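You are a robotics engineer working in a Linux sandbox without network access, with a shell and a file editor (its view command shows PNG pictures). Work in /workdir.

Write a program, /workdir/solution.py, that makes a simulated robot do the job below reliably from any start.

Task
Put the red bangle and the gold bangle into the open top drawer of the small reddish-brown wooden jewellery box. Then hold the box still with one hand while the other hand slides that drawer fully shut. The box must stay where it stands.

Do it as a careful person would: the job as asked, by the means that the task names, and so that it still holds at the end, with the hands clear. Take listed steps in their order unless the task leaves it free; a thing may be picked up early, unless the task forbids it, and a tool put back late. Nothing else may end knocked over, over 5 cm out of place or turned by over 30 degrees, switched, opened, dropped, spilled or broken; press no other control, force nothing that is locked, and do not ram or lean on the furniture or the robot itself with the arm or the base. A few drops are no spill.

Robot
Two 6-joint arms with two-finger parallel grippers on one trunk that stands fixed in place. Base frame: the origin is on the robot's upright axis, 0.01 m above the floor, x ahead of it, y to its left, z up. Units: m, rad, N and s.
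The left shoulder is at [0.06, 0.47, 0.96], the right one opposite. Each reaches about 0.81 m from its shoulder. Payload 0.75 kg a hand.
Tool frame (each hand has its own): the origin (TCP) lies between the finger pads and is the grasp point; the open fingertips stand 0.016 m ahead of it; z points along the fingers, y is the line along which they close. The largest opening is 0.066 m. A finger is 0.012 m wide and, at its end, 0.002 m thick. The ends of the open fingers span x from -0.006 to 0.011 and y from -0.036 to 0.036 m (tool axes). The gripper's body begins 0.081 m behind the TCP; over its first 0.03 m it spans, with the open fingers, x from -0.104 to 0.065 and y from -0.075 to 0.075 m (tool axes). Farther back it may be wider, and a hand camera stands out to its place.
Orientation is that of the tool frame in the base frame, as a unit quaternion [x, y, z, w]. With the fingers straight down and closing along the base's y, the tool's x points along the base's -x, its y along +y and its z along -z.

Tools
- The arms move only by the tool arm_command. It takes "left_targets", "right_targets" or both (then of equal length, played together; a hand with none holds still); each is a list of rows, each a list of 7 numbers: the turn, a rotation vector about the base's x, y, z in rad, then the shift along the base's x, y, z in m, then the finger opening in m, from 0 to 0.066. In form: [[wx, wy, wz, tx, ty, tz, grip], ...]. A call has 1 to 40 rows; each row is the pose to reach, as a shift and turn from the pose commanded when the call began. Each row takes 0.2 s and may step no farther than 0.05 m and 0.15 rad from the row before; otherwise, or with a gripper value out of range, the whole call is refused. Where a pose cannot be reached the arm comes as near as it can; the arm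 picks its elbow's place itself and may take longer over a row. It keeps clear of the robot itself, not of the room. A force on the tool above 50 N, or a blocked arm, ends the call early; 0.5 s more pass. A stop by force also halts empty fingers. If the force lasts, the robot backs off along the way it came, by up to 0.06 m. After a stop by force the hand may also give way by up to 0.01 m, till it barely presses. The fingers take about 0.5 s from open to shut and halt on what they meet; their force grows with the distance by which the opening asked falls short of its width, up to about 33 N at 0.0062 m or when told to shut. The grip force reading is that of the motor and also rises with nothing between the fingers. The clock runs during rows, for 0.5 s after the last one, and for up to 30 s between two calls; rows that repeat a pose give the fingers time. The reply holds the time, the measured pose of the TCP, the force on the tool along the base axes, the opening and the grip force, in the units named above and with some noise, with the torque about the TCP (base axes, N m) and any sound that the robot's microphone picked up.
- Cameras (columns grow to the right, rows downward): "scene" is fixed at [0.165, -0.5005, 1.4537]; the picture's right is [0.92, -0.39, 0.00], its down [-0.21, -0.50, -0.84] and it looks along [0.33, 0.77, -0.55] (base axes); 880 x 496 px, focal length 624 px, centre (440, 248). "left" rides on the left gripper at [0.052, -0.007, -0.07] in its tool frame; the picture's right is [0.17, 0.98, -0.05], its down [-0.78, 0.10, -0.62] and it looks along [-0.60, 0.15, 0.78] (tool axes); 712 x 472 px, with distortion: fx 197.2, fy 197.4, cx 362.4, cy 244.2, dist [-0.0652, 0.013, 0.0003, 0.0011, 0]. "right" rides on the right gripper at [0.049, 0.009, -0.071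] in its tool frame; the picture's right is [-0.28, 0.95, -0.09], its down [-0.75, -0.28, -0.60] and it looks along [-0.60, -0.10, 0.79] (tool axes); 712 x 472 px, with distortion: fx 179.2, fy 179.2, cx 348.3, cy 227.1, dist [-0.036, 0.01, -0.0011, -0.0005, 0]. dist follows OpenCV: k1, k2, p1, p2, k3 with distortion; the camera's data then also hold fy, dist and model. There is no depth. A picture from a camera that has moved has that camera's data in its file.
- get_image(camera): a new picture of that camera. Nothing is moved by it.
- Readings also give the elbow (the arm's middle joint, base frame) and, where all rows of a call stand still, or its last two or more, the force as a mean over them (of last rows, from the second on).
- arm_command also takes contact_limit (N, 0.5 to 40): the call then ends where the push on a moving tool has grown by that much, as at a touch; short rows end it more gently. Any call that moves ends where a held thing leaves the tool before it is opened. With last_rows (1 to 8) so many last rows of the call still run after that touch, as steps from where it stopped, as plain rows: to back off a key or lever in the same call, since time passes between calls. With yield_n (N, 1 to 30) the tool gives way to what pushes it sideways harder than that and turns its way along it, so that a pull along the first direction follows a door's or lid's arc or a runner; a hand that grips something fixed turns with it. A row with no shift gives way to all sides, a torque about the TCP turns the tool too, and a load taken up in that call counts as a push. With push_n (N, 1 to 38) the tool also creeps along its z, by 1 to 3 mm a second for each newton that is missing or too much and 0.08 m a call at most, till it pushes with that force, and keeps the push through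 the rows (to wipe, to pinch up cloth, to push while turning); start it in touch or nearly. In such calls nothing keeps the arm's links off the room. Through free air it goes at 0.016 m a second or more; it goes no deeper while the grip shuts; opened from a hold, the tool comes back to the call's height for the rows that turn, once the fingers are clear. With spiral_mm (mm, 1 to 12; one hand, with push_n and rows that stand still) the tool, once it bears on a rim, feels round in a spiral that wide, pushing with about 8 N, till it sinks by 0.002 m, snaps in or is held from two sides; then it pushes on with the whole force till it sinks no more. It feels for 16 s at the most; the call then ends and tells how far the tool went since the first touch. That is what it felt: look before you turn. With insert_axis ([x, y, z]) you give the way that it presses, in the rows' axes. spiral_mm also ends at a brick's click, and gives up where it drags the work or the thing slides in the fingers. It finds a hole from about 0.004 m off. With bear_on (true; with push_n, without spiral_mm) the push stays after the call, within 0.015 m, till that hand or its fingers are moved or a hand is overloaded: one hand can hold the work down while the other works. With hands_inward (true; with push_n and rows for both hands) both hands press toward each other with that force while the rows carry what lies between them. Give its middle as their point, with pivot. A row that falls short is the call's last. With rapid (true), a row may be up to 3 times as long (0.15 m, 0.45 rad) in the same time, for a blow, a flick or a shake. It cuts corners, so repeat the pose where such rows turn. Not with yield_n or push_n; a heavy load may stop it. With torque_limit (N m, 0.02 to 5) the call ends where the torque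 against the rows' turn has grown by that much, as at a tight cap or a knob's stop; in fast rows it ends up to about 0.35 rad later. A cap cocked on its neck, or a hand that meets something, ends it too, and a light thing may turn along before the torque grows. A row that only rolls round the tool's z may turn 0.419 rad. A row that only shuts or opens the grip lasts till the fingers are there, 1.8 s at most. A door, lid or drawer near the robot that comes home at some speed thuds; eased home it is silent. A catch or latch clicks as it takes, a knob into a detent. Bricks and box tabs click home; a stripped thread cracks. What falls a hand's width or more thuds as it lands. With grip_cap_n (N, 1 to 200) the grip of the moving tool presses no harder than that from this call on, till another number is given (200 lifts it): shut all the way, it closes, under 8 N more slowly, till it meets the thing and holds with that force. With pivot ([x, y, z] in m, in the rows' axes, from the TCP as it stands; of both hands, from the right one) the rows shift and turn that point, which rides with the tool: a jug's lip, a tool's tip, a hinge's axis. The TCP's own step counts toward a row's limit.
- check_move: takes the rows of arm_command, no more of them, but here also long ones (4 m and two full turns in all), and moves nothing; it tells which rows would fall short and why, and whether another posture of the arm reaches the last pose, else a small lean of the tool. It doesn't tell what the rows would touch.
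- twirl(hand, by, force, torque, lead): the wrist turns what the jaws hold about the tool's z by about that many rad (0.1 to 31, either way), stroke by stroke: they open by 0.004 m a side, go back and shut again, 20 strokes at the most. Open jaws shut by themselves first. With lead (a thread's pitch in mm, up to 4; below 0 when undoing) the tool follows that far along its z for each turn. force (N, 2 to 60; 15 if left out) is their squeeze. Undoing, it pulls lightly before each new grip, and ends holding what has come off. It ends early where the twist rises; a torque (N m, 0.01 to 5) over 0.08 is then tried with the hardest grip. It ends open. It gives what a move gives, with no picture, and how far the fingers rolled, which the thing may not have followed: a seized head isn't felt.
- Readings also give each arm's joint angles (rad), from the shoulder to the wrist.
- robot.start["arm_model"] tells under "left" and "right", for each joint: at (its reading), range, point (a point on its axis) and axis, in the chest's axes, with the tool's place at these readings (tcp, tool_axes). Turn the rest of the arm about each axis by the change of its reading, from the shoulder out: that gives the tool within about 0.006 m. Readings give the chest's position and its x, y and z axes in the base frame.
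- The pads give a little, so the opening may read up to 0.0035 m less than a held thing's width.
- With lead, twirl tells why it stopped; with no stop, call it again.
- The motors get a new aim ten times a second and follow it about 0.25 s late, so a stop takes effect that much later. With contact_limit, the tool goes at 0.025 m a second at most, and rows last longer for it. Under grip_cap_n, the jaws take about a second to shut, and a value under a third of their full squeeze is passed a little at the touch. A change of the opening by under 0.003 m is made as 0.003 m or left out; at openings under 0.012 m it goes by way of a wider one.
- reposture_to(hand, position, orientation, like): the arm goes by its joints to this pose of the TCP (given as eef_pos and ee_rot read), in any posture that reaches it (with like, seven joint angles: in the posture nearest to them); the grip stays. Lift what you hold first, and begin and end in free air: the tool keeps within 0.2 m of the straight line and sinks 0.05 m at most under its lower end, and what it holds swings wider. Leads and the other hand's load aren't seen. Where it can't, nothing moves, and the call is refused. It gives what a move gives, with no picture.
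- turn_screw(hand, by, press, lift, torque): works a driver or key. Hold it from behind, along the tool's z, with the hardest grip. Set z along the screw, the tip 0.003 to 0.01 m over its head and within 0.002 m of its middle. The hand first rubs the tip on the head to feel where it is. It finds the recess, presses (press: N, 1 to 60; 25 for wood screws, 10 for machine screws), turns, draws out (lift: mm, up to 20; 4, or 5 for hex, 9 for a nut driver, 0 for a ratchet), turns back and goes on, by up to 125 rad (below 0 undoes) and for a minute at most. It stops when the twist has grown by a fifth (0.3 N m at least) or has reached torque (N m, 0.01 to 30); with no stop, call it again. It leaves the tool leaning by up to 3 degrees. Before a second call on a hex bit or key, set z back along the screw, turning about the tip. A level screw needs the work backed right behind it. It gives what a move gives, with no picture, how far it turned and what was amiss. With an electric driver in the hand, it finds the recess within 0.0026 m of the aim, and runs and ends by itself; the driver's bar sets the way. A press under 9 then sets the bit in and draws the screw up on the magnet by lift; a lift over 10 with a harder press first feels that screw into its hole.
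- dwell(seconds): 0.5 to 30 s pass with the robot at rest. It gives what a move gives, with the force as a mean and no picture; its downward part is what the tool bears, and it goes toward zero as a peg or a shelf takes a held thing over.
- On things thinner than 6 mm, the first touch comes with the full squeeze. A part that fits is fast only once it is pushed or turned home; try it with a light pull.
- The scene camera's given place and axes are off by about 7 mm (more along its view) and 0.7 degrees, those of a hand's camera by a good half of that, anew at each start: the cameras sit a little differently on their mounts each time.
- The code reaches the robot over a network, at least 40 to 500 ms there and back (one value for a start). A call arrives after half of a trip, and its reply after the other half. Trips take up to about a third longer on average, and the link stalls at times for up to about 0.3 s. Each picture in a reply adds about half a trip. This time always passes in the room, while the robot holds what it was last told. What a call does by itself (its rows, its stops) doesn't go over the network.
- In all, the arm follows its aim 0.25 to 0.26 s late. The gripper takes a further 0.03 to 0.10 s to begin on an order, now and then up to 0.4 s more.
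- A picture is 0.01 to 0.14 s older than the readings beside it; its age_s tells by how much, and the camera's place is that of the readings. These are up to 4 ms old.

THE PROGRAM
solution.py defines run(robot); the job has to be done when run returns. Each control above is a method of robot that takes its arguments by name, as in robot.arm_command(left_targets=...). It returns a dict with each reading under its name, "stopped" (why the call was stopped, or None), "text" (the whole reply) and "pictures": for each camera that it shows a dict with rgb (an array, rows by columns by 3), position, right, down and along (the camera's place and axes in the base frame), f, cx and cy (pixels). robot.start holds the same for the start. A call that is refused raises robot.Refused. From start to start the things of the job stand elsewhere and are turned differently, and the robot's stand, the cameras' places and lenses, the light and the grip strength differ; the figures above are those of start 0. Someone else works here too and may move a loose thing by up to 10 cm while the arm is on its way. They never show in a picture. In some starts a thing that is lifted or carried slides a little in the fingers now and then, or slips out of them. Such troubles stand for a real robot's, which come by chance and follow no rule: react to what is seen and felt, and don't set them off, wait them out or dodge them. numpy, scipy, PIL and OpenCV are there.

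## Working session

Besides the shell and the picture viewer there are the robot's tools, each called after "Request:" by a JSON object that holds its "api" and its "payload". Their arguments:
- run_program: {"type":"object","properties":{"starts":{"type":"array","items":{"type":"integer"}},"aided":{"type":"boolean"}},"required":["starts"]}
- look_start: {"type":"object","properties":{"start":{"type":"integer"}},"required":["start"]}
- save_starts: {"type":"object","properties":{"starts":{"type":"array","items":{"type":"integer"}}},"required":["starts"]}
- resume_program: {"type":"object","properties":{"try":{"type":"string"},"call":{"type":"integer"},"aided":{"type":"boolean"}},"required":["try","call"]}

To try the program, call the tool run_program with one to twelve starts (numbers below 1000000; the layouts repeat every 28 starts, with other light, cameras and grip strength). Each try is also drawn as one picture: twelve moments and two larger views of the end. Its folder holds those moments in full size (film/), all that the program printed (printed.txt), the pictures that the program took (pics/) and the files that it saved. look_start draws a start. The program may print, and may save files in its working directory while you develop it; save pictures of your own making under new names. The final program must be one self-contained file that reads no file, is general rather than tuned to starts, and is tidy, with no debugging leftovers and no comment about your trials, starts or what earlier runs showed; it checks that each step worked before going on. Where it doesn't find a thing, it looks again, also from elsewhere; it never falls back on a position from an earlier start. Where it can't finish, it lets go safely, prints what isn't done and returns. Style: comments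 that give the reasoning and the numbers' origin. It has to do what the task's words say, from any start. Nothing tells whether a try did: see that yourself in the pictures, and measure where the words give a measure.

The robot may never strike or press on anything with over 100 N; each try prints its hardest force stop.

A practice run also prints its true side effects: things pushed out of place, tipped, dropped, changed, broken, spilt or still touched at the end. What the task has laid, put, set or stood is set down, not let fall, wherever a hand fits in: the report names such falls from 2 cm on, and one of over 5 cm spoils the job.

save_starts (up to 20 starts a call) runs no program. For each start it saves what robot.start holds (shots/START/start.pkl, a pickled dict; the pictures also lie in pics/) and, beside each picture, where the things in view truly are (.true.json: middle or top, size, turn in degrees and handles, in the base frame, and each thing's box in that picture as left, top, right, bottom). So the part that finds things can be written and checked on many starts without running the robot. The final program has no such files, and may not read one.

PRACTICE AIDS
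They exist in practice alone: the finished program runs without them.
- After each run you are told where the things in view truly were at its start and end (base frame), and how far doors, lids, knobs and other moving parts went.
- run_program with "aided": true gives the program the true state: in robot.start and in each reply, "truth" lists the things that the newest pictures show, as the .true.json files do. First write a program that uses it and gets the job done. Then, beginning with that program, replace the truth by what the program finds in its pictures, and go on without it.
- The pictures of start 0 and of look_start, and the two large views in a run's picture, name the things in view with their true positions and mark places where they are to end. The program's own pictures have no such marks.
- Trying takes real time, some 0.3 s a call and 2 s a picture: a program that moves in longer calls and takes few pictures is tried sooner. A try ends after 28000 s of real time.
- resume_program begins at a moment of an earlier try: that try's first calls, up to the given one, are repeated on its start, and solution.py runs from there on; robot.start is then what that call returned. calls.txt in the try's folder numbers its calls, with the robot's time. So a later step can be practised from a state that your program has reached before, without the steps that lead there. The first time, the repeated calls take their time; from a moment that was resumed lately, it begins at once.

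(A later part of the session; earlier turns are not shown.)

```bash
cd /workdir && cat parts/p6_world.py parts/p8_task.py
```

```text
# ---------------------------------------------------------------- what is known

# The filter's state, in rows of six: the box's pose, the scene camera's error, and for each
# hand the error of its joints, of its tool, of its camera's mount, and a passing error that
# belongs to the present posture. The spreads are the task's figures for these errors.
BOX, SCENE = 0, 1
JOINTS, TOOL, MOUNT, PASSING = range(4)
HAND_ROW = {"left": 2, "right": 6}
SPREADS = np.array([(0.02, 0.02, 0.008, 0.1, 0.04, 0.004),
                    (0.007, 0.007, 0.007, 0.004, 0.004, 0.008)]
                   + [(0.005, 0.006, 0.006, 0.01, 0.01, 0.01),
                      (0.04, 0.04, 0.04, 0.003, 0.003, 0.003),
                      (0.005, 0.005, 0.005, 0.002, 0.002, 0.002),
                      (0.012, 0.012, 0.012, 0.002, 0.002, 0.002)] * 2)
NUDGED = np.array([0.001, 0.001, 0, 0.005, 0, 0.001])  # what work in the drawer may do to the box
# A ground plan of all that the arms can reach, in cells of a centimetre.
CELL, PLAN_CORNER, PLAN_SHAPE = 0.01, np.array([-0.4, -1.2]), (150, 240)
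CELLS = np.moveaxis(np.indices(PLAN_SHAPE), 0, -1) * CELL + PLAN_CORNER
COLOURS = ("red", "gold")
RING_SCORE = 0.62  # other things score up to 0.6, bangles mostly over 0.8


def grid(xs, ys, z, pitch):
    x, y = np.meshgrid(np.arange(*xs, pitch), np.arange(*ys, pitch))
    return np.stack([x.ravel(), y.ravel(), np.full(x.size, z)], 1)


def cells_of(points):
    cells = ((points[..., :2] - PLAN_CORNER) / CELL).round().astype(np.int32)
    return tuple(cells[..., i].clip(0, size - 1) for i, size in enumerate(PLAN_SHAPE))


def outside_hull(points):
    """For each cell, how far it lies outside the points' convex hull in the ground plan."""
    outside = np.ones(PLAN_SHAPE, np.uint8)
    cv2.fillConvexPoly(outside, cv2.convexHull(np.stack(cells_of(points)[::-1], 1)), 0)
    return CELL * ndimage.distance_transform_edt(outside)


class World:
    """The box, the bangles, the bare table and the hands' errors, kept up from each picture."""

    def __init__(self, robot):
        self.robot = robot
        readings = dict(robot.start)
        self.arms = {hand: Arm(robot, readings, hand) for hand in HANDS}
        self.state, self.cov = np.zeros(SPREADS.shape), np.diag(SPREADS.ravel() ** 2)
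        self.measured_at = {hand: arm.joints for hand, arm in self.arms.items()}
        self.box = None
        self.bangles, self.lain = {}, []
        self.bare = np.zeros(PLAN_SHAPE, bool)
        self.own_room = [points for arm in self.arms.values()
                         for points in arm.parts() + [arm.shoulder + 0.25 * circle(12)]]

    def other(self, arm):
        return next(other for other in self.arms.values() if other is not arm)

    # The filter

    def loosen(self, row, spreads, keep=1.0):
        """Lets one row of the state change; `keep` is how much of its old value lasts."""
        part = slice(6 * row, 6 * row + 6)
        self.state[row] *= keep
        self.cov[part] *= keep
        self.cov[:, part] *= keep
        self.cov[part, part] += np.diag(np.square(spreads))

    def mapping(self, name, mount=True):
        """The matrix that gives the box's pose and this camera's (or tool's) error from the state."""
        matrix = np.zeros((12,) + SPREADS.shape)
        matrix[:6, BOX] = np.eye(6)
        if name == "scene":
            matrix[6:, SCENE] = np.eye(6)
            return matrix.reshape(12, -1)
        arm, row = self.arms[name], HAND_ROW[name]
        keep = np.exp(-norm(arm.joints - self.measured_at[name]))
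        self.loosen(row + PASSING, SPREADS[row + PASSING] * np.sqrt(1 - keep ** 2), keep)
        self.measured_at[name] = arm.joints
        position, axes = arm.forward(arm.joints)[:2]
        moved, moved_axes = arm.forward(arm.joints + 1e-4 * np.eye(6))[:2]
        matrix[6:, row + JOINTS] = np.c_[turn_of(axes.T @ moved_axes), (moved - position) @ axes].T / 1e-4
        matrix[6:, row + TOOL] = matrix[6:, row + PASSING] = np.eye(6)
        matrix[6:, row + MOUNT] = mount * np.eye(6)
        return matrix.reshape(12, -1)

    def absorb(self, matrix, fitted, information):
        """Takes in a measurement: what matrix @ state came out as, and how much it told."""
        before = matrix @ self.cov @ matrix.T
        after = np.linalg.inv(np.linalg.inv(before) + information)
        gain = self.cov @ matrix.T @ np.linalg.inv(before)
        self.state += (gain @ (fitted - matrix @ self.state.ravel())).reshape(-1, 6)
        self.cov -= gain @ (before - after) @ gain.T
        self.box = Box(self.state[BOX])
        for hand, row in HAND_ROW.items():
            self.arms[hand].joint_error = self.state[row + JOINTS].copy()
            self.arms[hand].tool_error = self.state[row + TOOL] + self.state[row + PASSING]

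    def touched(self, arm, point, height):
        """This point of the hand rests on the level surface at this height of the box."""
        position, axes = arm.pose()
        way = np.r_[0, 0, -1, 0, -height, 0, np.cross(point - position, UP) @ axes, UP @ axes]
        matrix = (way @ self.mapping(arm.hand, mount=False))[None]
        gap = point[2] - self.box.world(height * UP)[2]
        spread, noise = (matrix @ self.cov @ matrix.T).item(), 0.0015 ** 2
        self.absorb(matrix, matrix @ self.state.ravel() - gap * spread / (spread + noise), 1 / noise)

    def drawer_pushed(self, left):
        """A hand has pushed the drawer to within about this distance of shut."""
        self.state[BOX, 5] = np.clip(left / self.box.scale, 0, self.box.travel)
        self.loosen(BOX, (0.002, 0.002, 0, 0.02, 0, 0.005))
        self.box = Box(self.state[BOX])

    # Pictures

    def picture(self, name):
        picture = self.robot.get_image(camera=name)["pictures"][name]
        if name == "scene":
            view = View(name, picture)
            view.mask_out([part for arm in self.arms.values() for part in arm.parts()])
        else:
            arm = self.arms[name]
            view = View(name, picture, *arm.forward(arm.joints)[:2])
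            view.mask_out(arm.parts()[:5] + self.other(arm).parts())
        view.robot_mask = cv2.dilate(view.robot_mask, np.ones((11, 11), np.uint8))
        return view

    def measure_box(self, view):
        """Fits the box to a picture and, if it does fit, learns from that."""
        matrix = self.mapping(view.name)
        fitted, information, share, count = fit_box(view, matrix @ self.state.ravel(),
                                                    matrix @ self.cov @ matrix.T)
        # True fits have about 0.7 of the outline on edges, false ones 0.3; a short outline
        # fits anywhere.
        view.shows_box = share > 0.45 + 5 / (count + 1)
        if view.shows_box:
            self.absorb(matrix, fitted, information)
        view.error = (matrix @ self.state.ravel())[6:]

    def search_box(self, view):
        """Looks for the box anywhere in a picture. Returns whether it is there."""
        matrix = self.mapping(view.name)
        error = (matrix @ self.state.ravel())[6:]
        view.error = error
        box_cov = np.diag(SPREADS[BOX] ** 2)
        grows = np.eye(6)
        grows[2, 4] = DRESSER_HEIGHT
        box_cov = grows @ box_cov @ grows.T
        cov = np.zeros((12, 12))
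        cov[:6, :6], cov[6:, 6:] = box_cov, (matrix @ self.cov @ matrix.T)[6:, 6:]
        fits = [fit_box(view, np.r_[guess, error], cov) for guess in box_guesses(view)]
        fitted, _, share, count = max(fits, key=lambda fit: fit[2] * np.sqrt(fit[3]))
        if share < 0.52 or count < 60:
            return False
        self.loosen(BOX, np.zeros(6), keep=0)
        self.state[BOX], self.cov[:6, :6] = fitted[:6], box_cov
        self.box = Box(self.state[BOX])
        return True

    def sees(self, view, points):
        """Pixels of the points, and whether each is in plain sight."""
        pixels, seen = view.project(points)
        seen &= view.unmasked(pixels)
        seen[seen] = ~self.box.hides(view.eye, points[seen])
        return pixels, seen

    def note_bare_table(self, view):
        """Marks the cells that have the colour of the table round the box: nothing stands there."""
        points = np.c_[CELLS.reshape(-1, 2), np.full(self.bare.size, self.box.table)]
        pixels, seen = self.sees(view, points)
        local = self.box.local(points)
        beside = seen & (norm(local) < 0.2) & (local[:, 1] < 0)
        if beside.sum() > 50:
            colours = view.sample(pixels.reshape(PLAN_SHAPE + (2,))).reshape(-1, 3)
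            off = colours - np.median(colours[beside], 0)
            alike = (np.abs(off[:, 0]) < 1.0) & (norm(off[:, 1:]) < 0.15)
            self.bare |= (seen & alike).reshape(PLAN_SHAPE)

    def table_places(self, pitch):
        """Places on the table where a bangle may lie: they start up to 0.32 m from the box's
        middle and may be moved by 0.1 m."""
        places = grid((-0.43, 0.43), (-0.36, 0.22), TUBE_RADIUS, pitch)
        beside = block_distance(places, (-HALF_W, -HALF_D, 0), (HALF_W, HALF_D, HEIGHT))
        return self.box.world(places[(beside > RING_RADIUS) & (norm(places) < 0.43)])

    def spare_places(self, ring):
        """Where else this bangle could lie. The table surely reaches from the box's foot to
        wherever a bangle has lain."""
        foot = self.box.world(combinations((-HALF_W, HALF_W), (-HALF_D, HALF_D), [0]).T)
        off_table = outside_hull(np.vstack([foot] + [each.points(0.5) for each in self.lain]))
        places = self.table_places(0.03)
        places = places[(off_table + self.unknown_ground()[1])[cells_of(places)] == 0]
        for other in self.bangles.values():
            places = places[(norm(places - other.centre) > 0.1) | (other is ring)]
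        return places

    def tray_places(self, pitch):
        across = TRAY_X - RING_RADIUS
        places = grid((-across, across), (TRAY_Y[0] + RING_RADIUS, TRAY_Y[1] - RING_RADIUS),
                      TRAY_Z[0] + TUBE_RADIUS, pitch)
        return self.box.world(places + self.box.pull)

    def in_tray(self, ring):
        place = self.box.local(ring.centre) - self.box.pull
        return block_distance(place, *zip((-TRAY_X, TRAY_X), TRAY_Y, TRAY_Z)) < 0

    def note_bangles(self, view):
        """Notes the bangles that a picture shows on the table and in the drawer."""
        # Red is redder than the table and gold less so; on the lining, both seem 0.4 less red.
        found = [(score, "red" if redness > divide else "gold", ring)
                 for places, tilt, divide in ((self.table_places(0.003), 0.01, 0.0),
                                              (self.tray_places(0.003), 0.08, -0.4))
                 for ring, score, redness in rings_among(view, self.box, places, tilt)
                 if score > RING_SCORE and abs(redness - divide) > 0.1]
        view.bangles = {colour: ring for _, colour, ring in sorted(found, key=first)}
        self.bangles.update(view.bangles)
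        self.lain += [ring for ring in view.bangles.values() if not self.in_tray(ring)]

    def study(self, view):
        self.measure_box(view)
        self.note_bare_table(view)
        self.note_bangles(view)
        return view

    def look(self, name):
        return self.study(self.picture(name))

    def unknown_ground(self):
        """Two maps of how far each cell lies inside ground that may be taken: by tall things,
        which stand behind the work, and by low ones, which may stand anywhere off the way to it."""
        shoulders = [arm.shoulder for arm in self.arms.values()]
        things = [self.box.edges()]
        things += [ring.points(1.5 * self.box.scale) for ring in self.lain]
        tall = np.maximum(outside_hull(np.vstack(self.own_room + things)) - 0.04, 0)
        free = np.any([outside_hull(np.vstack(shoulders + [each])) < 0.025 for each in things], 0)
        # Specks of glare or grain are no things; round the rest goes a margin of two cells.
        taken = ndimage.binary_opening(~(free | self.bare), np.ones((2, 2)))
        taken = ndimage.distance_transform_edt(~taken) < 2.5
        return tall, CELL * ndimage.distance_transform_edt(taken)


# ---------------------------------------------------------------- the job

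HOLD_FORCE = 24      # N read while pressing on the box's top; about 5 of them are friction
SHUT_WITHIN = 0.003  # what a close picture can tell of the drawer's travel
SLID = 0.0015        # the fingers close by this much when the tube slides toward their ends


class Job:
    """The steps of the job. Each raises Failed if it did not work, and can be begun anew."""

    def __init__(self, robot):
        self.world = World(robot)
        self.arms = list(self.world.arms.values())
        self.looked_from = []
        self.box_views = {arm: 0 for arm in self.arms}
        self.grasp = None
        self.stowed = set()
        self.drawer_shut = False

    # Getting about and looking

    def travel(self, arm, goal, held=None):
        arm.follow(Planner(self.world, arm).route(goal, held), 0.025)

    def park(self, arm):
        arm.back_out()
        if norm(arm.joints - arm.home) > 0.2:
            self.travel(arm, arm.home)
        arm.regain_command()

    def look_at(self, arm, targets):
        self.park(self.world.other(arm))
        self.travel(arm, Planner(self.world, arm).viewpoint(targets, self.looked_from))
        view = self.world.look(arm.hand)
        self.looked_from.append(view.eye)
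        self.box_views[arm] += view.shows_box
        return view

    def nearest_arm(self, point):
        return min(self.arms, key=lambda arm: norm(arm.shoulder - point))

    def find_box(self):
        """With both hands at home, out of the scene camera's way, looks for the box; failing
        that, with each hand's camera turned toward the work in steps."""
        world = self.world
        for arm in self.arms:
            arm.regain_command()
            arm.follow(np.linspace(arm.joints, arm.home, 200), 0.03)
        for heading, arm in [(0, None), *itertools.product((0.7, 0.3, 1.1), self.arms)]:
            if arm:  # folded back, with the fingers pointing over the work
                lookout = (heading * arm.inward, -0.7, 1.9, 0, 0.75, 0)
                arm.follow(np.linspace(arm.joints, lookout, 200), 0.03)
            view = world.picture(arm.hand if arm else "scene")
            if world.search_box(view) and world.study(view).shows_box:
                return
        world.box = None
        raise Failed("the jewellery box is nowhere in sight")

    def survey(self):
        """Each hand looks at its side of the table, from a safe distance, until it has seen the
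        box twice. That fixes the box's size and shows how each hand is bent."""
        for arm, radius in itertools.product(self.arms, (0.33, 0.22, 0.2, 0.2)):
            if self.box_views[arm] < 2:
                places = self.world.table_places(0.03)
                places = places[norm(places - self.world.box.origin) < radius]
                near = norm(places - arm.shoulder)
                self.look_at(arm, places[near < np.median(near)])
        if not all(self.box_views.values()):
            raise Failed("the hands' cameras don't show the box where it should be")

    def find_bangle(self, colour):
        """Where the bangle lies. If that isn't known, looks in turn at what is not yet seen."""
        world = self.world
        unseen = np.vstack([world.table_places(0.025), world.tray_places(0.04)[:3]])
        for _ in range(10):
            if colour in world.bangles or len(unseen) == 0:
                break
            spot = unseen[norm(unseen - world.box.world((0, -0.1, 0.08))).argmin()]
            view = self.look_at(self.nearest_arm(spot), unseen[norm(unseen - spot) < 0.2])
            missed = ~world.sees(view, unseen)[1] | (norm(unseen - view.eye) > 0.5)
            unseen = unseen[missed & (norm(unseen - spot) > 0.04)]
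        if colour not in world.bangles:
            raise Failed(f"the {colour} bangle is nowhere in sight")
        return world.bangles[colour]

    # The bangles

    def slot_wishes(self, colour):
        """The cost of each slot for this bangle: it is to leave the other one a good place."""
        world = self.world
        other = next((ring for name, ring in world.bangles.items() if name != colour), None)
        if other is None:
            return slot_costs() + 2 * (SLOTS[:, 0] == 0)
        if world.in_tray(other):
            return slot_costs(world.box.local(other.centre)[0])
        left_over = {x: plan_transfer(world, other, slot_costs(x))[0] for x in set(SLOTS[:, 0])}
        return slot_costs() + [min(left_over[x], 20) + (x == 0) for x in SLOTS[:, 0]]

    def approach(self, colour, grasp):
        """Brings the open fingers just above the bangle, looking twice on the way. Returns
        False if it no longer lies there."""
        world, arm, planned = self.world, grasp.arm, self.world.bangles[colour]
        self.park(world.other(arm))
        arm.grip = PINCH_OPEN
        self.travel(arm, arm.solve(grasp.position + grasp.way_out, grasp.axes))
        for height in (1.3 * SKIM, STANDOFF):
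            del world.bangles[colour]
            seen = world.look(arm.hand).bangles.get(colour)
            if seen is None or norm(seen.centre - planned.centre) > 0.015:
                arm.back_out()
                return False
            grasp.position = seen.centre - grasp.axes @ grasp.held.centre
            arm.glide(grasp.position + height * UP, grasp.axes)
        return True

    def pinch(self, colour, grasp):
        """Takes the tube as deep as can be, with the fingertips on the table, and lifts it."""
        world, arm = self.world, grasp.arm
        for opening in (NEARLY_SHUT, 0):
            height = fingertip(arm)[2] - world.box.table
            went = arm.touch_down(max(height, 0), 0.015)
            if went is None or went < height - 0.012:
                raise Failed("the fingertips did not meet the table")
            arm.set_grip(opening)
        self.check_grip(arm, colour)
        self.grasp, width = grasp, arm.opening
        world.touched(arm, fingertip(arm), 0)
        grasp.position = arm.pose()[0]
        self.see_held(grasp, shift=0.003, tilt=0.02)  # it still lies flat
        arm.back_out(lift=STANDOFF)
        self.check_grip(arm, colour)
        if arm.opening < width - SLID:
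            raise Failed(f"the {colour} bangle slides in the fingers")

    @staticmethod
    def check_grip(arm, colour):
        if not arm.holds_tube:
            raise Failed(f"the fingers don't hold the {colour} bangle")

    def see_held(self, grasp, shift, tilt):
        """Notes how the bangle sits in the fingers. Returns whether the box was seen as well."""
        view = self.world.picture(grasp.arm.hand)
        self.world.measure_box(view)
        position, axes = grasp.arm.pose()
        ring = Ring(position + axes @ grasp.held.centre, axes @ grasp.held.axes)
        ring, score, _ = refine_ring(view, self.world.box, ring, fingertip(grasp.arm), shift, tilt)
        if score > 0.4:
            grasp.held = Ring((ring.centre - position) @ axes, axes.T @ ring.axes)
        return view.shows_box

    def lay_down(self, path, axes):
        """Lowers the held bangle along the path until it touches, lets go and backs out."""
        arm = self.grasp.arm
        for position in path[:-1]:
            arm.glide(position, axes, step=0.008)
        gap = arm.pose()[0][2] - path[-1][2]
        went = arm.touch_down(gap, 0.02, firmness=0.0015)
        if went is None or went < gap - 0.012:
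            raise Failed("the bangle did not come to rest where it should")
        arm.set_grip(NEARLY_SHUT)
        self.grasp = None
        arm.back_out(lift=0.016)

    def put_in(self, colour, grasp, slot):
        """Carries the bangle over the drawer, looks at both from there, and lays it in."""
        arm = grasp.arm
        for look in range(4):
            sure = look > 0 and self.see_held(grasp, shift=0.0015, tilt=0.1)
            self.check_grip(arm, colour)
            cost, path, axes = Planner(self.world, arm).set_down(grasp.held, slot, arm.joints)
            if cost >= BARRED:
                raise Failed(f"the {colour} bangle cannot go into the drawer as it is held")
            above = arm.solve(path[0], axes)
            if sure and norm((above - arm.joints) * LEVER) < 0.1:
                break
            self.travel(arm, above, grasp.held)
        self.lay_down(path, axes)

    def put_on_table(self, grasp):
        """Lays the held bangle down, with the hand in the pose of this grasp."""
        arm = grasp.arm
        arm.back_out()
        self.travel(arm, arm.solve(grasp.position + grasp.way_out, grasp.axes), grasp.held)
        self.lay_down([grasp.position + height * UP for height in (SKIM, 0)], grasp.axes)

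    def stow(self, colour):
        """Goes on until a picture shows this bangle in the drawer."""
        world = self.world
        for _ in range(6):
            ring = self.find_bangle(colour)
            if world.in_tray(ring):
                self.stowed.add(colour)
                return
            wishes = self.slot_wishes(colour)
            _, grasp, slot = plan_transfer(world, ring, wishes)
            if grasp is None:
                _, grasp, elsewhere = plan_relay(world, ring, wishes)
            if grasp is None:
                del world.bangles[colour]  # a new look may show it better
                raise Failed(f"no hand can take the {colour} bangle to the drawer")
            if not self.approach(colour, grasp):
                continue
            del world.bangles[colour]
            self.pinch(colour, grasp)
            if slot is None:
                self.put_on_table(elsewhere)
            else:
                self.put_in(colour, grasp, slot)
            world.loosen(BOX, NUDGED)
            world.look(grasp.arm.hand)
        raise Failed(f"the hand did not get hold of the {colour} bangle")

    # The drawer

    def bring_to(self, arm, point, axes, way):
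        """Brings the shut fingertips just before a point of the box, by a look from close by.
        Returns the gap that is left."""
        def before(distance):
            return touching_at(self.world.box.world(point), axes, way) - distance * way

        arm.grip = 0
        self.travel(arm, arm.solve(before(0.03), axes))
        self.world.measure_box(self.world.picture(arm.hand))
        arm.glide(before(STANDOFF), axes)
        return (before(0) - arm.pose()[0]) @ way

    @staticmethod
    def push_home(arm, way, stroke):
        """Pushes until the drawer stops, about `stroke` ahead. Short steps at the end keep the
        push on the shut drawer to a few newtons, well under what would slide the box."""
        depths = np.r_[np.linspace(0, stroke - 0.009, 2 + int(stroke / 0.012))[1:],
                       stroke + np.arange(-0.0075, 0.03, 0.0015)]
        pushes = []
        for went, stuck, push in arm.creep(way, depths):
            pushes.append(push)
            firm = stuck > 0.003 or push > np.median(pushes[-7:]) + 7
            if went > stroke + 0.005 or firm and went > stroke - 0.006 or stuck > 0.012:
                return

    def shut_drawer(self):
        """One hand presses on the box's top while the other pushes; then a look at the front."""
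        world = self.world
        (holder, top, hold_axes), (pusher, front, push_axes) = plan_closing(world)
        self.park(pusher)
        gap = self.bring_to(holder, top, hold_axes, -UP)
        if holder.touch_down(gap, 0.012, force=HOLD_FORCE) is None:
            raise Failed("the holding hand did not meet the box's top")
        way = world.box.axes[:, 1]
        stroke = self.bring_to(pusher, front, push_axes, way) + world.box.travel * world.box.scale
        start = pusher.pose()[0]
        try:
            self.push_home(pusher, way, stroke)
        finally:
            world.drawer_pushed(stroke - (pusher.pose()[0] - start) @ way)
        pusher.back_out()
        view = self.look_at(pusher, world.box.world(grid((-0.1, 0.1), (-0.08, -0.06), KNOB_Z, 0.01)))
        self.drawer_shut = view.shows_box and world.box.travel < SHUT_WITHIN
        if not self.drawer_shut:
            raise Failed("the drawer is not seen to be shut")

    # All of it

    def clear_hands(self):
        """Lays back what is held and brings both hands home."""
        if self.grasp and self.grasp.arm.holds_tube:
            self.put_on_table(self.grasp)
        self.grasp = None
        for arm in self.arms:
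            if arm.grip == 0 and arm.opening > 0.002:  # shut on something that isn't a bangle
                arm.set_grip(PINCH_OPEN)
            arm.back_out()
        for arm in self.arms:
            self.park(arm)

    def go_on(self):
        """Does whatever is not yet done."""
        world = self.world
        if world.box:  # a step has failed, so things may have moved
            self.clear_hands()
            world.loosen(BOX, 4 * NUDGED)
        if not world.box or not world.look("scene").shows_box:
            self.find_box()
            self.box_views = dict.fromkeys(self.arms, 0)
        self.survey()
        for colour in COLOURS:
            if colour not in self.stowed:
                self.stow(colour)
        if not self.drawer_shut:
            self.shut_drawer()
        self.clear_hands()

    def undone(self):
        return ([f"the {colour} bangle is not in the drawer" for colour in COLOURS
                 if colour not in self.stowed] + ["the drawer is not shut"] * (not self.drawer_shut))


def run(robot):
    job = Job(robot)
    for step in [job.go_on] * 8 + [job.clear_hands] * 3:
        try:
            step()
            break
        except (Failed, robot.Refused) as trouble:
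            print("Trouble:", trouble)
    print("Not done: " + "; ".join(job.undone()) if job.undone() else "Done.")
```

```bash
cd /workdir && cat parts/p2_model.py parts/p3_vision.py parts/p4_rings.py
```

```text
# ---------------------------------------------------------------- shapes

# The box's proportions, measured from pictures of it, for a box 0.197 m wide. Its true size is
# fitted as a scale, which the bangles share. Axes: x to the right as one faces the drawers,
# y toward the back, z up; the origin is the middle of its foot.
HALF_W, HALF_D, HEIGHT = 0.0983, 0.0735, 0.191
BOARD = 0.0065
SIDE_Y = -0.069                                                       # the top juts out beyond
FRONT_X, FRONT_Y, FRONT_Z = 0.0846, (-0.0738, -0.0676), (0.141, 0.178)  # top drawer's front, shut
TRAY_X, TRAY_Y, TRAY_Z = 0.0787, (-0.064, 0.057), (0.146, 0.1746)     # its inside, floor to rim
TRAY_UNDER = 0.140
TRINKETS_Y = -0.027                                                   # finger rings lie up to here
LINING_WALL = 0.0037
KNOB_Z = 0.160
FULL_TRAVEL = 0.098
RING_RADIUS, TUBE_RADIUS = 0.0297, 0.0038                            # a bangle is a torus
# The dresser grows with the box: its top is this high at scale 1, give or take the robot's
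# stand. That only guides the first search; the cameras and the fingers measure the height.
DRESSER_HEIGHT = 0.774
OTHER, WOOD, LINING = 0, 1, 2


def box_blocks():
    """The box as blocks: rows of x, y and z ranges, material, and 1 if part of the drawer."""
    inner, under = HALF_W - BOARD, HEIGHT - BOARD
    outer, bottom = TRAY_X + LINING_WALL, TRAY_UNDER
    return np.array([
        (-HALF_W, HALF_W, -HALF_D, HALF_D, under, HEIGHT, WOOD, 0),
        (-HALF_W, -inner, SIDE_Y, HALF_D, 0, under, WOOD, 0),
        (inner, HALF_W, SIDE_Y, HALF_D, 0, under, WOOD, 0),
        (-inner, inner, HALF_D - BOARD, HALF_D, 0, under, WOOD, 0),
        (-inner, inner, FRONT_Y[0], HALF_D, 0, TRAY_UNDER - 0.002, WOOD, 0),
        (-FRONT_X, FRONT_X, *FRONT_Y, *FRONT_Z, WOOD, 1),
        (-outer, outer, FRONT_Y[1], TRAY_Y[1], bottom, TRAY_Z[0], LINING, 1),
        (-outer, -TRAY_X, FRONT_Y[1], TRAY_Y[1], *TRAY_Z, LINING, 1),
        (TRAY_X, outer, FRONT_Y[1], TRAY_Y[1], *TRAY_Z, LINING, 1),
        (-outer, outer, FRONT_Y[1], TRAY_Y[0], *TRAY_Z, LINING, 1),
        (-outer, outer, TRAY_Y[1], TRAY_Y[1] + LINING_WALL, bottom, TRAY_Z[1], LINING, 1),
        (-0.06, 0.06, TRAY_Y[0], TRINKETS_Y, TRAY_Z[0], TRAY_Z[0] + 0.006, LINING, 1),
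        (-0.006, 0.006, FRONT_Y[0] - 0.014, FRONT_Y[0], KNOB_Z - 0.006, KNOB_Z + 0.006, OTHER, 1)])


def box_edges(spacing=0.007):
    """Points on the box's telling edges: place, direction, and 1 if part of the drawer."""
    lines = []
    for y in (-HALF_D, HALF_D):
        lines.append(((-HALF_W, y, HEIGHT), (HALF_W, y, HEIGHT), 0))
    lines.append(((-HALF_W, -HALF_D, HEIGHT - BOARD), (HALF_W, -HALF_D, HEIGHT - BOARD), 0))
    lines.append(((-HALF_W, HALF_D, 0), (HALF_W, HALF_D, 0), 0))
    for y, z in itertools.product(FRONT_Y, FRONT_Z):
        lines.append(((-FRONT_X, y, z), (FRONT_X, y, z), 1))
    for side in (-1, 1):
        x = side * HALF_W
        lines += [((x, -HALF_D, z), (x, HALF_D, z), 0) for z in (0, HEIGHT)]
        lines += [((x, y, 0), (x, y, HEIGHT - BOARD), 0) for y in (SIDE_Y, HALF_D)]
        x = side * FRONT_X
        lines += [((x, y, FRONT_Z[0]), (x, y, FRONT_Z[1]), 1) for y in FRONT_Y]
        outer = TRAY_X + LINING_WALL
        for x, z in ((outer, TRAY_Z[1]), (outer, TRAY_UNDER), (TRAY_X, TRAY_Z[0])):
            lines.append(((side * x, TRAY_Y[0], z), (side * x, TRAY_Y[1], z), 1))
    rows = []
    for start, end, slides in lines:
        span = np.subtract(end, start)
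        count = round(norm(span) / spacing)
        rows += [np.r_[start + span * (i + 0.5) / count, unit(span), slides] for i in range(count)]
    rows = np.array(rows)
    return rows[:, :3], rows[:, 3:6], rows[:, 6]


BLOCKS = box_blocks()
EDGE_POINTS, EDGE_WAYS, EDGE_SLIDES = box_edges()


class Box:
    """The jewellery box at a pose: x, y, z of its foot, yaw, scale, drawer travel (unscaled)."""

    def __init__(self, pose):
        self.origin = np.array(pose[:3])
        self.yaw, self.scale, self.travel = pose[3:6]
        self.axes = about("z", self.yaw)
        self.table = self.origin[2]
        self.pull = np.array([0, -self.travel, 0])
        self.low = BLOCKS[:, 0:6:2] + np.outer(BLOCKS[:, 7], self.pull)
        self.high = BLOCKS[:, 1:6:2] + np.outer(BLOCKS[:, 7], self.pull)

    def world(self, points):
        return self.origin + self.scale * np.asarray(points) @ self.axes.T

    def local(self, points):
        return (points - self.origin) @ self.axes / self.scale

    def edges(self):
        return self.world(EDGE_POINTS + np.outer(EDGE_SLIDES, self.pull))

    def first_hit(self, eye, points):
        """For sight lines to the points: the share of the way at which each meets the box
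        (infinite if it never does) and the material there."""
        enter = block_entry(self.local(eye), self.local(points), self.low, self.high)
        share = enter.min(1)
        return share, np.where(np.isfinite(share), BLOCKS[enter.argmin(1), 6], OTHER).astype(int)

    def may_hide(self, eye, points, margin=0.0):
        """Whether sight lines come near the box at all; much quicker than `hides`."""
        low, high = self.low.min(0) - margin, self.high.max(0) + margin
        enter = block_entry(self.local(eye), self.local(points), low[None], high[None])
        return (enter[:, 0] < 1) | (block_distance(self.local(eye), low, high) <= 0)

    def hides(self, eye, points):
        hidden = self.may_hide(eye, points)
        points = points[hidden]
        hidden[hidden] = (1 - self.first_hit(eye, points)[0]) * norm(points - eye) > 0.001
        return hidden

    def distance(self, points):
        """Distance of points from the box; exact where they are near it."""
        points = self.local(points)
        gap = block_distance(points, self.low.min(0), self.high.max(0))
        near = gap < 0.04
        gap[near] = np.min([block_distance(points[near], low, high)
                            for low, high in zip(self.low, self.high)], 0)
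        return self.scale * gap


class Ring:
    """A bangle's centre and axes (z is square to its plane)."""

    def __init__(self, centre, axes=np.eye(3)):
        self.centre, self.axes = centre, axes

    def points(self, scale, count=16):
        return self.centre + RING_RADIUS * scale * circle(count) @ self.axes.T


# The hand, in its tool frame: the task's figures, and the outline seen in pictures of it.
TIP = np.array([0.003, 0.0, 0.016])   # middle of the fingers' ends
TIP_HALF = 0.005
WIDE_OPEN = 0.066


def hand_outline(opening, camera):
    """Points on the edges of the hand's convex parts. The two fingers come first."""
    # Each part is a stack of rectangles: z, x from, x to, y from, y to.
    x, y, z = camera
    half = opening / 2
    fingers = [[(TIP[2], TIP[0] - TIP_HALF, TIP[0] + TIP_HALF, side * half, side * (half + 0.002)),
                (-0.040, -0.027, 0.027, side * half, side * (half + 0.023)),
                (-0.055, -0.027, 0.027, side * half, side * (half + 0.026))] for side in (-1, 1)]
    slides = [[(-0.055, -0.022, 0.022, side * half, side * (half + 0.036)),
               (-0.081, -0.022, 0.022, side * half, side * (half + 0.042))] for side in (-1, 1)]
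    rail = [(-0.081, -0.030, 0.030, -0.075, 0.075), (-0.095, -0.030, 0.030, -0.075, 0.075)]
    wrist = [(-0.095, -0.032, 0.026, -0.030, 0.030), (-0.215, -0.030, 0.030, -0.030, 0.030)]
    housing = [(-0.096, -0.106, -0.070, -0.023, 0.023), (-0.135, -0.112, -0.030, -0.023, 0.023)]
    lens = [(z + 0.005, x - 0.004, x + 0.012, y - 0.01, y + 0.01),
            (z - 0.018, x - 0.020, x + 0.015, y - 0.01, y + 0.01)]
    outlines = []
    for part in fingers + slides + [rail, wrist, housing, lens]:
        spacing = 0.007 if part in fingers else 0.02
        points = set()
        for one, two in zip(part, part[1:]):
            for z, x0, x1, y0, y1 in np.linspace(one, two, 2 + int((one[0] - two[0]) / spacing)):
                points.update(itertools.product(
                    np.linspace(x0, x1, 2 + int((x1 - x0) / 0.035)),
                    np.linspace(y0, y1, 2 + int(abs(y1 - y0) / 0.035)), [z]))
        outlines.append(np.array(sorted(points)))
    return outlines


# ---------------------------------------------------------------- pictures

class Camera:
    """A camera at its given place. An `error` is the turn about `pivot` and the shift (six
    numbers, along `frame`) by which it truly lies off that place."""

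    def __init__(self, picture, pivot=None, frame=None):
        self.position = np.array(picture["position"], float)
        self.axes = np.array([picture["right"], picture["down"], picture["along"]], float).T
        self.focal = np.array([picture["f"], picture.get("fy", picture["f"])])
        self.centre = np.array([picture["cx"], picture["cy"]]) - 0.5
        self.dist = np.array(picture.get("dist", np.zeros(5)), float)
        self.size = np.array(np.shape(picture["rgb"])[1::-1])
        self.pivot = self.position if pivot is None else pivot
        self.frame = self.axes if frame is None else frame
        self.error = np.zeros(6)
        # The lens polynomial folds back far off the axis; beyond that nothing is in view.
        r2 = np.linspace(0, 3, 301) ** 2
        rising = 1 + r2 * (3 * self.dist[0] + r2 * (5 * self.dist[1] + 7 * r2 * self.dist[4]))
        self.widest = r2[np.cumprod(rising > 0.1) > 0].max()

    def true_pose(self, error=None):
        error = self.error if error is None else error
        twist = turn(self.frame @ error[:3])
        eye = self.pivot + twist @ (self.position - self.pivot) + self.frame @ error[3:]
        return eye, twist @ self.axes

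    @property
    def eye(self):
        return self.true_pose()[0]

    def lens(self, local):
        """Pixels of points given in the camera's axes, and whether they are in the picture."""
        flat = local[..., :2] / np.maximum(local[..., 2:], 1e-3)
        r2 = (flat ** 2).sum(-1)
        inside = (r2 < self.widest) & (local[..., 2] > 0.02)
        flat = flat * np.sqrt(np.minimum(1, self.widest / (r2 + 1e-12)))[..., None]
        x, y, r2 = flat[..., 0], flat[..., 1], np.minimum(r2, self.widest)
        k1, k2, p1, p2, k3 = self.dist
        radial = 1 + r2 * (k1 + r2 * (k2 + r2 * k3))
        bent = np.stack([x * radial + 2 * p1 * x * y + p2 * (r2 + 2 * x * x),
                         y * radial + p1 * (r2 + 2 * y * y) + 2 * p2 * x * y], -1)
        pixels = bent * self.focal + self.centre
        return pixels, inside & ((pixels > 2) & (pixels < self.size - 3)).all(-1)

    def project(self, points, error=None):
        eye, axes = self.true_pose(error)
        return self.lens((points - eye) @ axes)


class View(Camera):
    """A picture with its camera. Colours are kept as log brightness, log red/green and
    log green/blue: shadows hardly change the last two, and a colour cast only shifts them."""

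    def __init__(self, name, picture, pivot=None, frame=None):
        super().__init__(picture, pivot, frame)
        self.name = name
        smooth = cv2.GaussianBlur(np.asarray(picture["rgb"], np.float32), (0, 0), 0.7)
        red, green, blue = np.log(smooth + 8).transpose(2, 0, 1)  # 8 tames the grain in the dark
        self.colours = np.dstack([(red + green + blue) / 3, red - green, green - blue])
        self.robot_mask = np.zeros(red.shape, np.uint8)

    def mask_out(self, parts):
        """Marks the pixels that these convex parts of the robot cover."""
        for points in parts:
            local = (points - self.position) @ self.axes
            pixels = self.lens(local[local[:, 2] > 0.005])[0]
            if len(pixels) > 2:
                cv2.fillConvexPoly(self.robot_mask, cv2.convexHull(pixels.astype(np.int32)), 1)

    def unmasked(self, pixels):
        column, row = np.moveaxis(np.clip(pixels.round().astype(int), 0, self.size - 1), -1, 0)
        return self.robot_mask[row, column] == 0

    def sample(self, pixels):
        """Colours at a two-dimensional array of pixels."""
        return cv2.remap(self.colours, pixels.astype(np.float32), None, cv2.INTER_LINEAR,
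                         borderMode=cv2.BORDER_REPLICATE)


# A change of hue tells more than one of brightness, which any shadow makes.
CONTRAST = np.array([1.0, 2.5, 2.5], np.float32)


def likeness(colours):
    """How well colours suit OTHER, WOOD and LINING. The hue is about -13 degrees for the lining,
    25 for the box and 53 for the dresser; in shade or under a cast the box's goes down to -45."""
    hue = np.degrees(np.arctan2(colours[..., 2], colours[..., 1]))
    tinted = ramp(norm(colours[..., 1:]), 0.05, 0.2) * ramp(hue, -60, -35)
    return np.stack([np.ones_like(hue), tinted * ramp(hue, 55, 36), tinted * ramp(hue, 22, 2)], -1)


class Profiles:
    """The colours along short lines across an expected outline, and the steps in them."""

    def __init__(self, view, pixels, normals, pitch, reach):
        self.normals, self.pitch, self.reach = normals, pitch, reach
        self.offsets = np.arange(-reach, reach + 1)
        across = (normals * pitch[:, None])[:, None]
        along = across[..., ::-1] * (1, -1)
        lines = pixels[:, None] + self.offsets[:, None] * across
        self.colours = np.mean([view.sample(lines + s * along) for s in (-2, -1, 0, 1, 2)], 0)
        self.usable = view.unmasked(lines) & ((lines > 1) & (lines < view.size - 2)).all(-1)
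        slope = ndimage.gaussian_filter1d(self.colours, 1.0, 1, order=1, mode="nearest")
        slope = norm(slope * CONTRAST)
        before, after = np.roll(slope, 1, 1), np.roll(slope, -1, 1)
        peak = (slope >= before) & (slope > after) & self.usable
        self.steps = peak * slope ** 2 / (slope ** 2 + 0.06 ** 2)  # wood grain stays under 0.06
        bend = np.minimum(before + after - 2 * slope, -1e-6)
        self.places = self.offsets + peak * 0.5 * (before - after) / bend

    def beside(self, offset):
        """The colours this many steps farther along each line."""
        return self.colours[:, np.clip(self.offsets + self.reach + offset, 0, 2 * self.reach)]

    def jacobian(self, outline, state):
        """How far each point of outline(state) moves along its line, per unit of the state."""
        here = outline(state)
        moves = [outline(state + 1e-5 * way) - here for way in np.eye(len(state))]
        return (np.array(moves) * self.normals).sum(-1).T / (1e-5 * self.pitch[:, None])


def align(profiles, strength, jacobian, prior_offset, prior_cov, starts):
    """The change of state that lays an outline on the picture's edges.

    Neighbouring edges make false minima, so many starts drawn from the prior are pulled toward
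    nearby edges with a shrinking capture range, and the one with the best support wins.
    Returns the change, its information matrix and each point's support (0 to 1).
    """
    # Neighbouring points share the model's errors, so each counts only as one with an error of
    # three steps would.
    point_weight = 1 / 3.0 ** 2
    prior = np.linalg.inv(prior_cov)
    draws = np.random.default_rng(0).standard_normal((starts, len(prior)))
    states = prior_offset + draws @ np.linalg.cholesky(prior_cov).T
    states[0] = 0
    rows = np.arange(len(jacobian))
    outer = jacobian[:, :, None] * jacobian[:, None]
    for width in (6.0, 4.0, 2.5, 1.5) if starts > 1 else (2.0, 1.5):
        kernel = np.exp(-0.5 * (np.subtract.outer(profiles.offsets, profiles.offsets) / width) ** 2)
        kernel[:, [0, -1]] = 0
        near = strength @ kernel
        target = (strength * profiles.places) @ kernel / (near + 1e-9)
        for _ in range(4):
            at = np.clip((states @ jacobian.T).round().astype(int) + profiles.reach,
                         0, 2 * profiles.reach)
            support = np.minimum(near[rows, at], 1)
            weight = point_weight * support / (support + 0.3)
            information = np.tensordot(weight, outer, 1)
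            pull = (weight * target[rows, at]) @ jacobian + prior @ prior_offset
            states = np.linalg.solve(information + prior, pull[..., None])[..., 0]
    off = states - prior_offset
    best = np.argmax(support.sum(1) - 0.5 * np.einsum("si,ij,sj->s", off, prior, off))
    return states[best], information[best], support[best]


# ---------------------------------------------------------------- finding the box

def visible_edges(view, box, error):
    """The box's edge points in sight: indices, pixels, normals, pixels per metre, and the
    materials on their two sides."""
    eye = view.true_pose(error)[0]
    points = box.edges()
    pixels, inside = view.project(points, error)
    index = np.flatnonzero(inside & view.unmasked(pixels) & ~box.hides(eye, points))
    points, pixels, ways = points[index], pixels[index], EDGE_WAYS[index] @ box.axes.T
    aside = 0.0015 * unit(np.cross(ways, points - eye))
    along = unit(view.project(points + 0.001 * ways, error)[0] - pixels)
    across = view.project(points + aside, error)[0] - pixels
    across -= along * (across * along).sum(-1, keepdims=True)
    sides = [box.first_hit(eye, points + side * aside)[1] for side in (-1, 1)]
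    return index, pixels, unit(across), norm(across) / 0.0015, sides


def fit_box(view, prior, prior_cov):
    """Fits twelve numbers, the box's pose and the camera's error, to one picture.

    Returns them, their information matrix, the share of the outline that lies on fitting
    edges, and the number of outline points in sight.
    """
    state = prior.copy()
    for starts, reach in ((150, 45), (20, 15), (1, 8)):
        index, pixels, normals, zoom, sides = visible_edges(view, Box(state), state[6:])
        outline_points = sides[0] != sides[1]
        if outline_points.sum() < 12:
            return prior, np.zeros((12, 12)), 0.0, 0
        profiles = Profiles(view, pixels, normals, np.clip(0.0006 * zoom, 1, 3), reach)
        rows = np.arange(len(index))
        one, two = likeness(profiles.beside(-3)), likeness(profiles.beside(3))
        suits = one[rows, :, sides[0]] * two[rows, :, sides[1]]
        # The box's colour on the outer side of its outline speaks against a step.
        for inner, outer, colour in ((*sides, two), (*sides[::-1], one)):
            suits *= 1 - 0.6 * colour[rows, :, inner] * (outline_points & (outer == OTHER))[:, None]
        # Creases within one material are rounded and shiny, so they count less.
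        strength = profiles.steps * (0.25 + 0.75 * suits) * np.where(outline_points, 1, 0.25)[:, None]

        def outline(numbers):
            return view.project(Box(numbers).edges()[index], numbers[6:])[0]

        change, information, support = align(profiles, strength, profiles.jacobian(outline, state),
                                             prior - state, prior_cov, starts)
        state = state + change
    return state, information, support[outline_points].mean(), outline_points.sum()


def box_guesses(view, count=10):
    """Rough poses of the box, from anywhere in the arms' reach: a top of its wood's colour,
    redder than what lies around it, with the lining's colour before one long side."""
    blurred = cv2.GaussianBlur(view.colours, (0, 0), 2)
    like = likeness(blurred)
    edges = np.hypot(*[norm(cv2.Sobel(blurred, -1, *order) * CONTRAST) for order in ((1, 0), (0, 1))])
    edges = cv2.GaussianBlur(ramp(edges / 8, 0.02, 0.1), (0, 0), 2)
    top = combinations((-0.08, -0.03, 0.03, 0.08), (-0.055, 0, 0.055), [HEIGHT]).T
    tray = combinations((-0.06, -0.02, 0.02, 0.06), (-0.135, -0.1), [TRAY_Z[1]]).T
    rim = EDGE_POINTS[:, 2] >= FRONT_Z[1]
    rim = (EDGE_POINTS - np.outer(EDGE_SLIDES, (0, FULL_TRAVEL, 0)))[rim][::4]
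    x, y, yaw, scale = combinations(np.arange(0.3, 0.85, 0.0125), np.arange(-0.6, 0.6, 0.0125),
                                    [0], (0.96, 1.04, 1.12))
    poses = np.stack([x, y, DRESSER_HEIGHT * scale - 0.01, yaw, scale, x * 0 + FULL_TRAVEL], 1)

    def mean_of(image, points):
        points = poses[:, None, :3] + poses[:, 4, None, None] * (points @ about("z", -poses[:, 3]))
        pixels, inside = view.project(points)
        column, row = np.moveaxis(np.clip(pixels.round().astype(int), 0, view.size - 1), -1, 0)
        return np.where(inside & view.unmasked(pixels), image[row, column], 0.25).mean(1)

    plain_wood = like[..., WOOD] * (1 - 0.7 * like[..., LINING]) * (1 - edges)
    poses = poses[np.argsort(-mean_of(plain_wood, 0.05 * circle(8) + HEIGHT * UP))[:1500]]
    yaws = np.radians(np.arange(-180, 180, 10))
    poses = np.repeat(poses, len(yaws), 0)
    poses[:, 3] = np.resize(yaws, len(poses))
    score = mean_of(plain_wood, top) + mean_of(like[..., LINING], tray) + 1.5 * mean_of(edges, rim)
    guesses = []
    for _ in range(count):
        best = poses[score.argmax()]
        guesses.append(best)
        score[(norm(poses[:, :2] - best[:2]) < 0.04) & (np.cos(poses[:, 3] - best[3]) > 0.95)] = -1
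    return guesses


# ---------------------------------------------------------------- finding bangles

def ring_evidence(view, box, centres, axes, count=32):
    """For each supposed bangle: how clearly a tube runs there (0 to 1), and how much redder
    than its background the tube is.

    A tube differs from what lies on both sides of it in the same way, which no plain edge does.
    """
    eye, spokes = view.eye, circle(count)
    points = placed(centres, axes, RING_RADIUS * box.scale * spokes)
    tangents = np.cross(UP, spokes) @ np.swapaxes(axes, -1, -2)
    pixels, seen = view.project(points)
    aside = TUBE_RADIUS * box.scale * unit(np.cross(tangents, points - eye))
    aside = view.project(points + aside)[0] - pixels
    seen &= view.unmasked(pixels)
    suspect = box.may_hide(eye, centres, 1.5 * RING_RADIUS)
    seen[suspect] &= ~box.hides(eye, points[suspect].reshape(-1, 3)).reshape(-1, count)
    beyond = aside * 1.35 + unit(aside) * 1.2
    one, two = view.sample(pixels - beyond), view.sample(pixels + beyond)
    tube = [view.sample(pixels + share * aside) for share in (-0.55, 0, 0.55)]
    ridge = np.maximum([((c - one) * (c - two)) @ CONTRAST ** 2 for c in tube], 0)
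    ridge = (ridge / (ridge + 0.25 ** 2)).mean(0) * seen  # wood grain stays well under 0.25
    # A short visible arc proves little, so a quarter circle of doubt is always counted in.
    score = 1.25 * ridge.sum(1) / (seen.sum(1) + count / 4)
    redness = (tube[1] - (one + two) / 2) @ (0, 1, -1)
    return score, (redness * ridge).sum(1) / (ridge.sum(1) + 1e-6)


def refine_ring(view, box, ring, pivot, shift, tilt, draws=300):
    """The best bangle near this one, by drawing poses ever closer round the best so far.
    `shift` and `tilt` are the spreads of its place and of its turn about `pivot`."""
    random = np.random.default_rng(0)
    prior = np.r_[np.broadcast_to(tilt, 3), np.broadcast_to(shift, 3)]
    mean, root = np.zeros(6), np.eye(6)
    for _ in range(6):
        trials = np.vstack([mean, mean + random.standard_normal((draws, 6)) @ root.T])
        twist = turn(trials[:, :3] * prior[:3])
        centres = pivot + twist @ (ring.centre - pivot) + trials[:, 3:] * prior[3:]
        score, redness = ring_evidence(view, box, centres, twist @ ring.axes)
        order = np.argsort(0.004 * (trials ** 2).sum(1) - score)[:20]
        mean = trials[order[0]]
        root = np.linalg.cholesky(0.7 * np.cov(trials[order].T) + 1e-4 * np.eye(6))
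    best = order[0]
    return Ring(centres[best], twist[best] @ ring.axes), score[best], redness[best]


def rings_among(view, box, centres, tilt):
    """The bangles that lie at any of these places, each with its score and redness."""
    pixels, inside = view.project(centres)
    centres = centres[inside]
    if len(centres) == 0:
        return []
    rough = np.concatenate([ring_evidence(view, box, part, np.eye(3), 10)[0]
                            for part in np.array_split(centres, 1 + len(centres) // 5000)])
    centres = centres[np.argsort(-rough)[:600]]
    score = ring_evidence(view, box, centres, np.eye(3))[0]
    found = []
    while len(found) < 4 and score.max() > 0.15:
        centre = centres[score.argmax()]
        score[norm(centres - centre) < 0.015] = 0
        spread = (0.002, 0.002, 0.001 + tilt * RING_RADIUS)
        found.append(refine_ring(view, box, Ring(centre), centre, spread, tilt))
    return found
```

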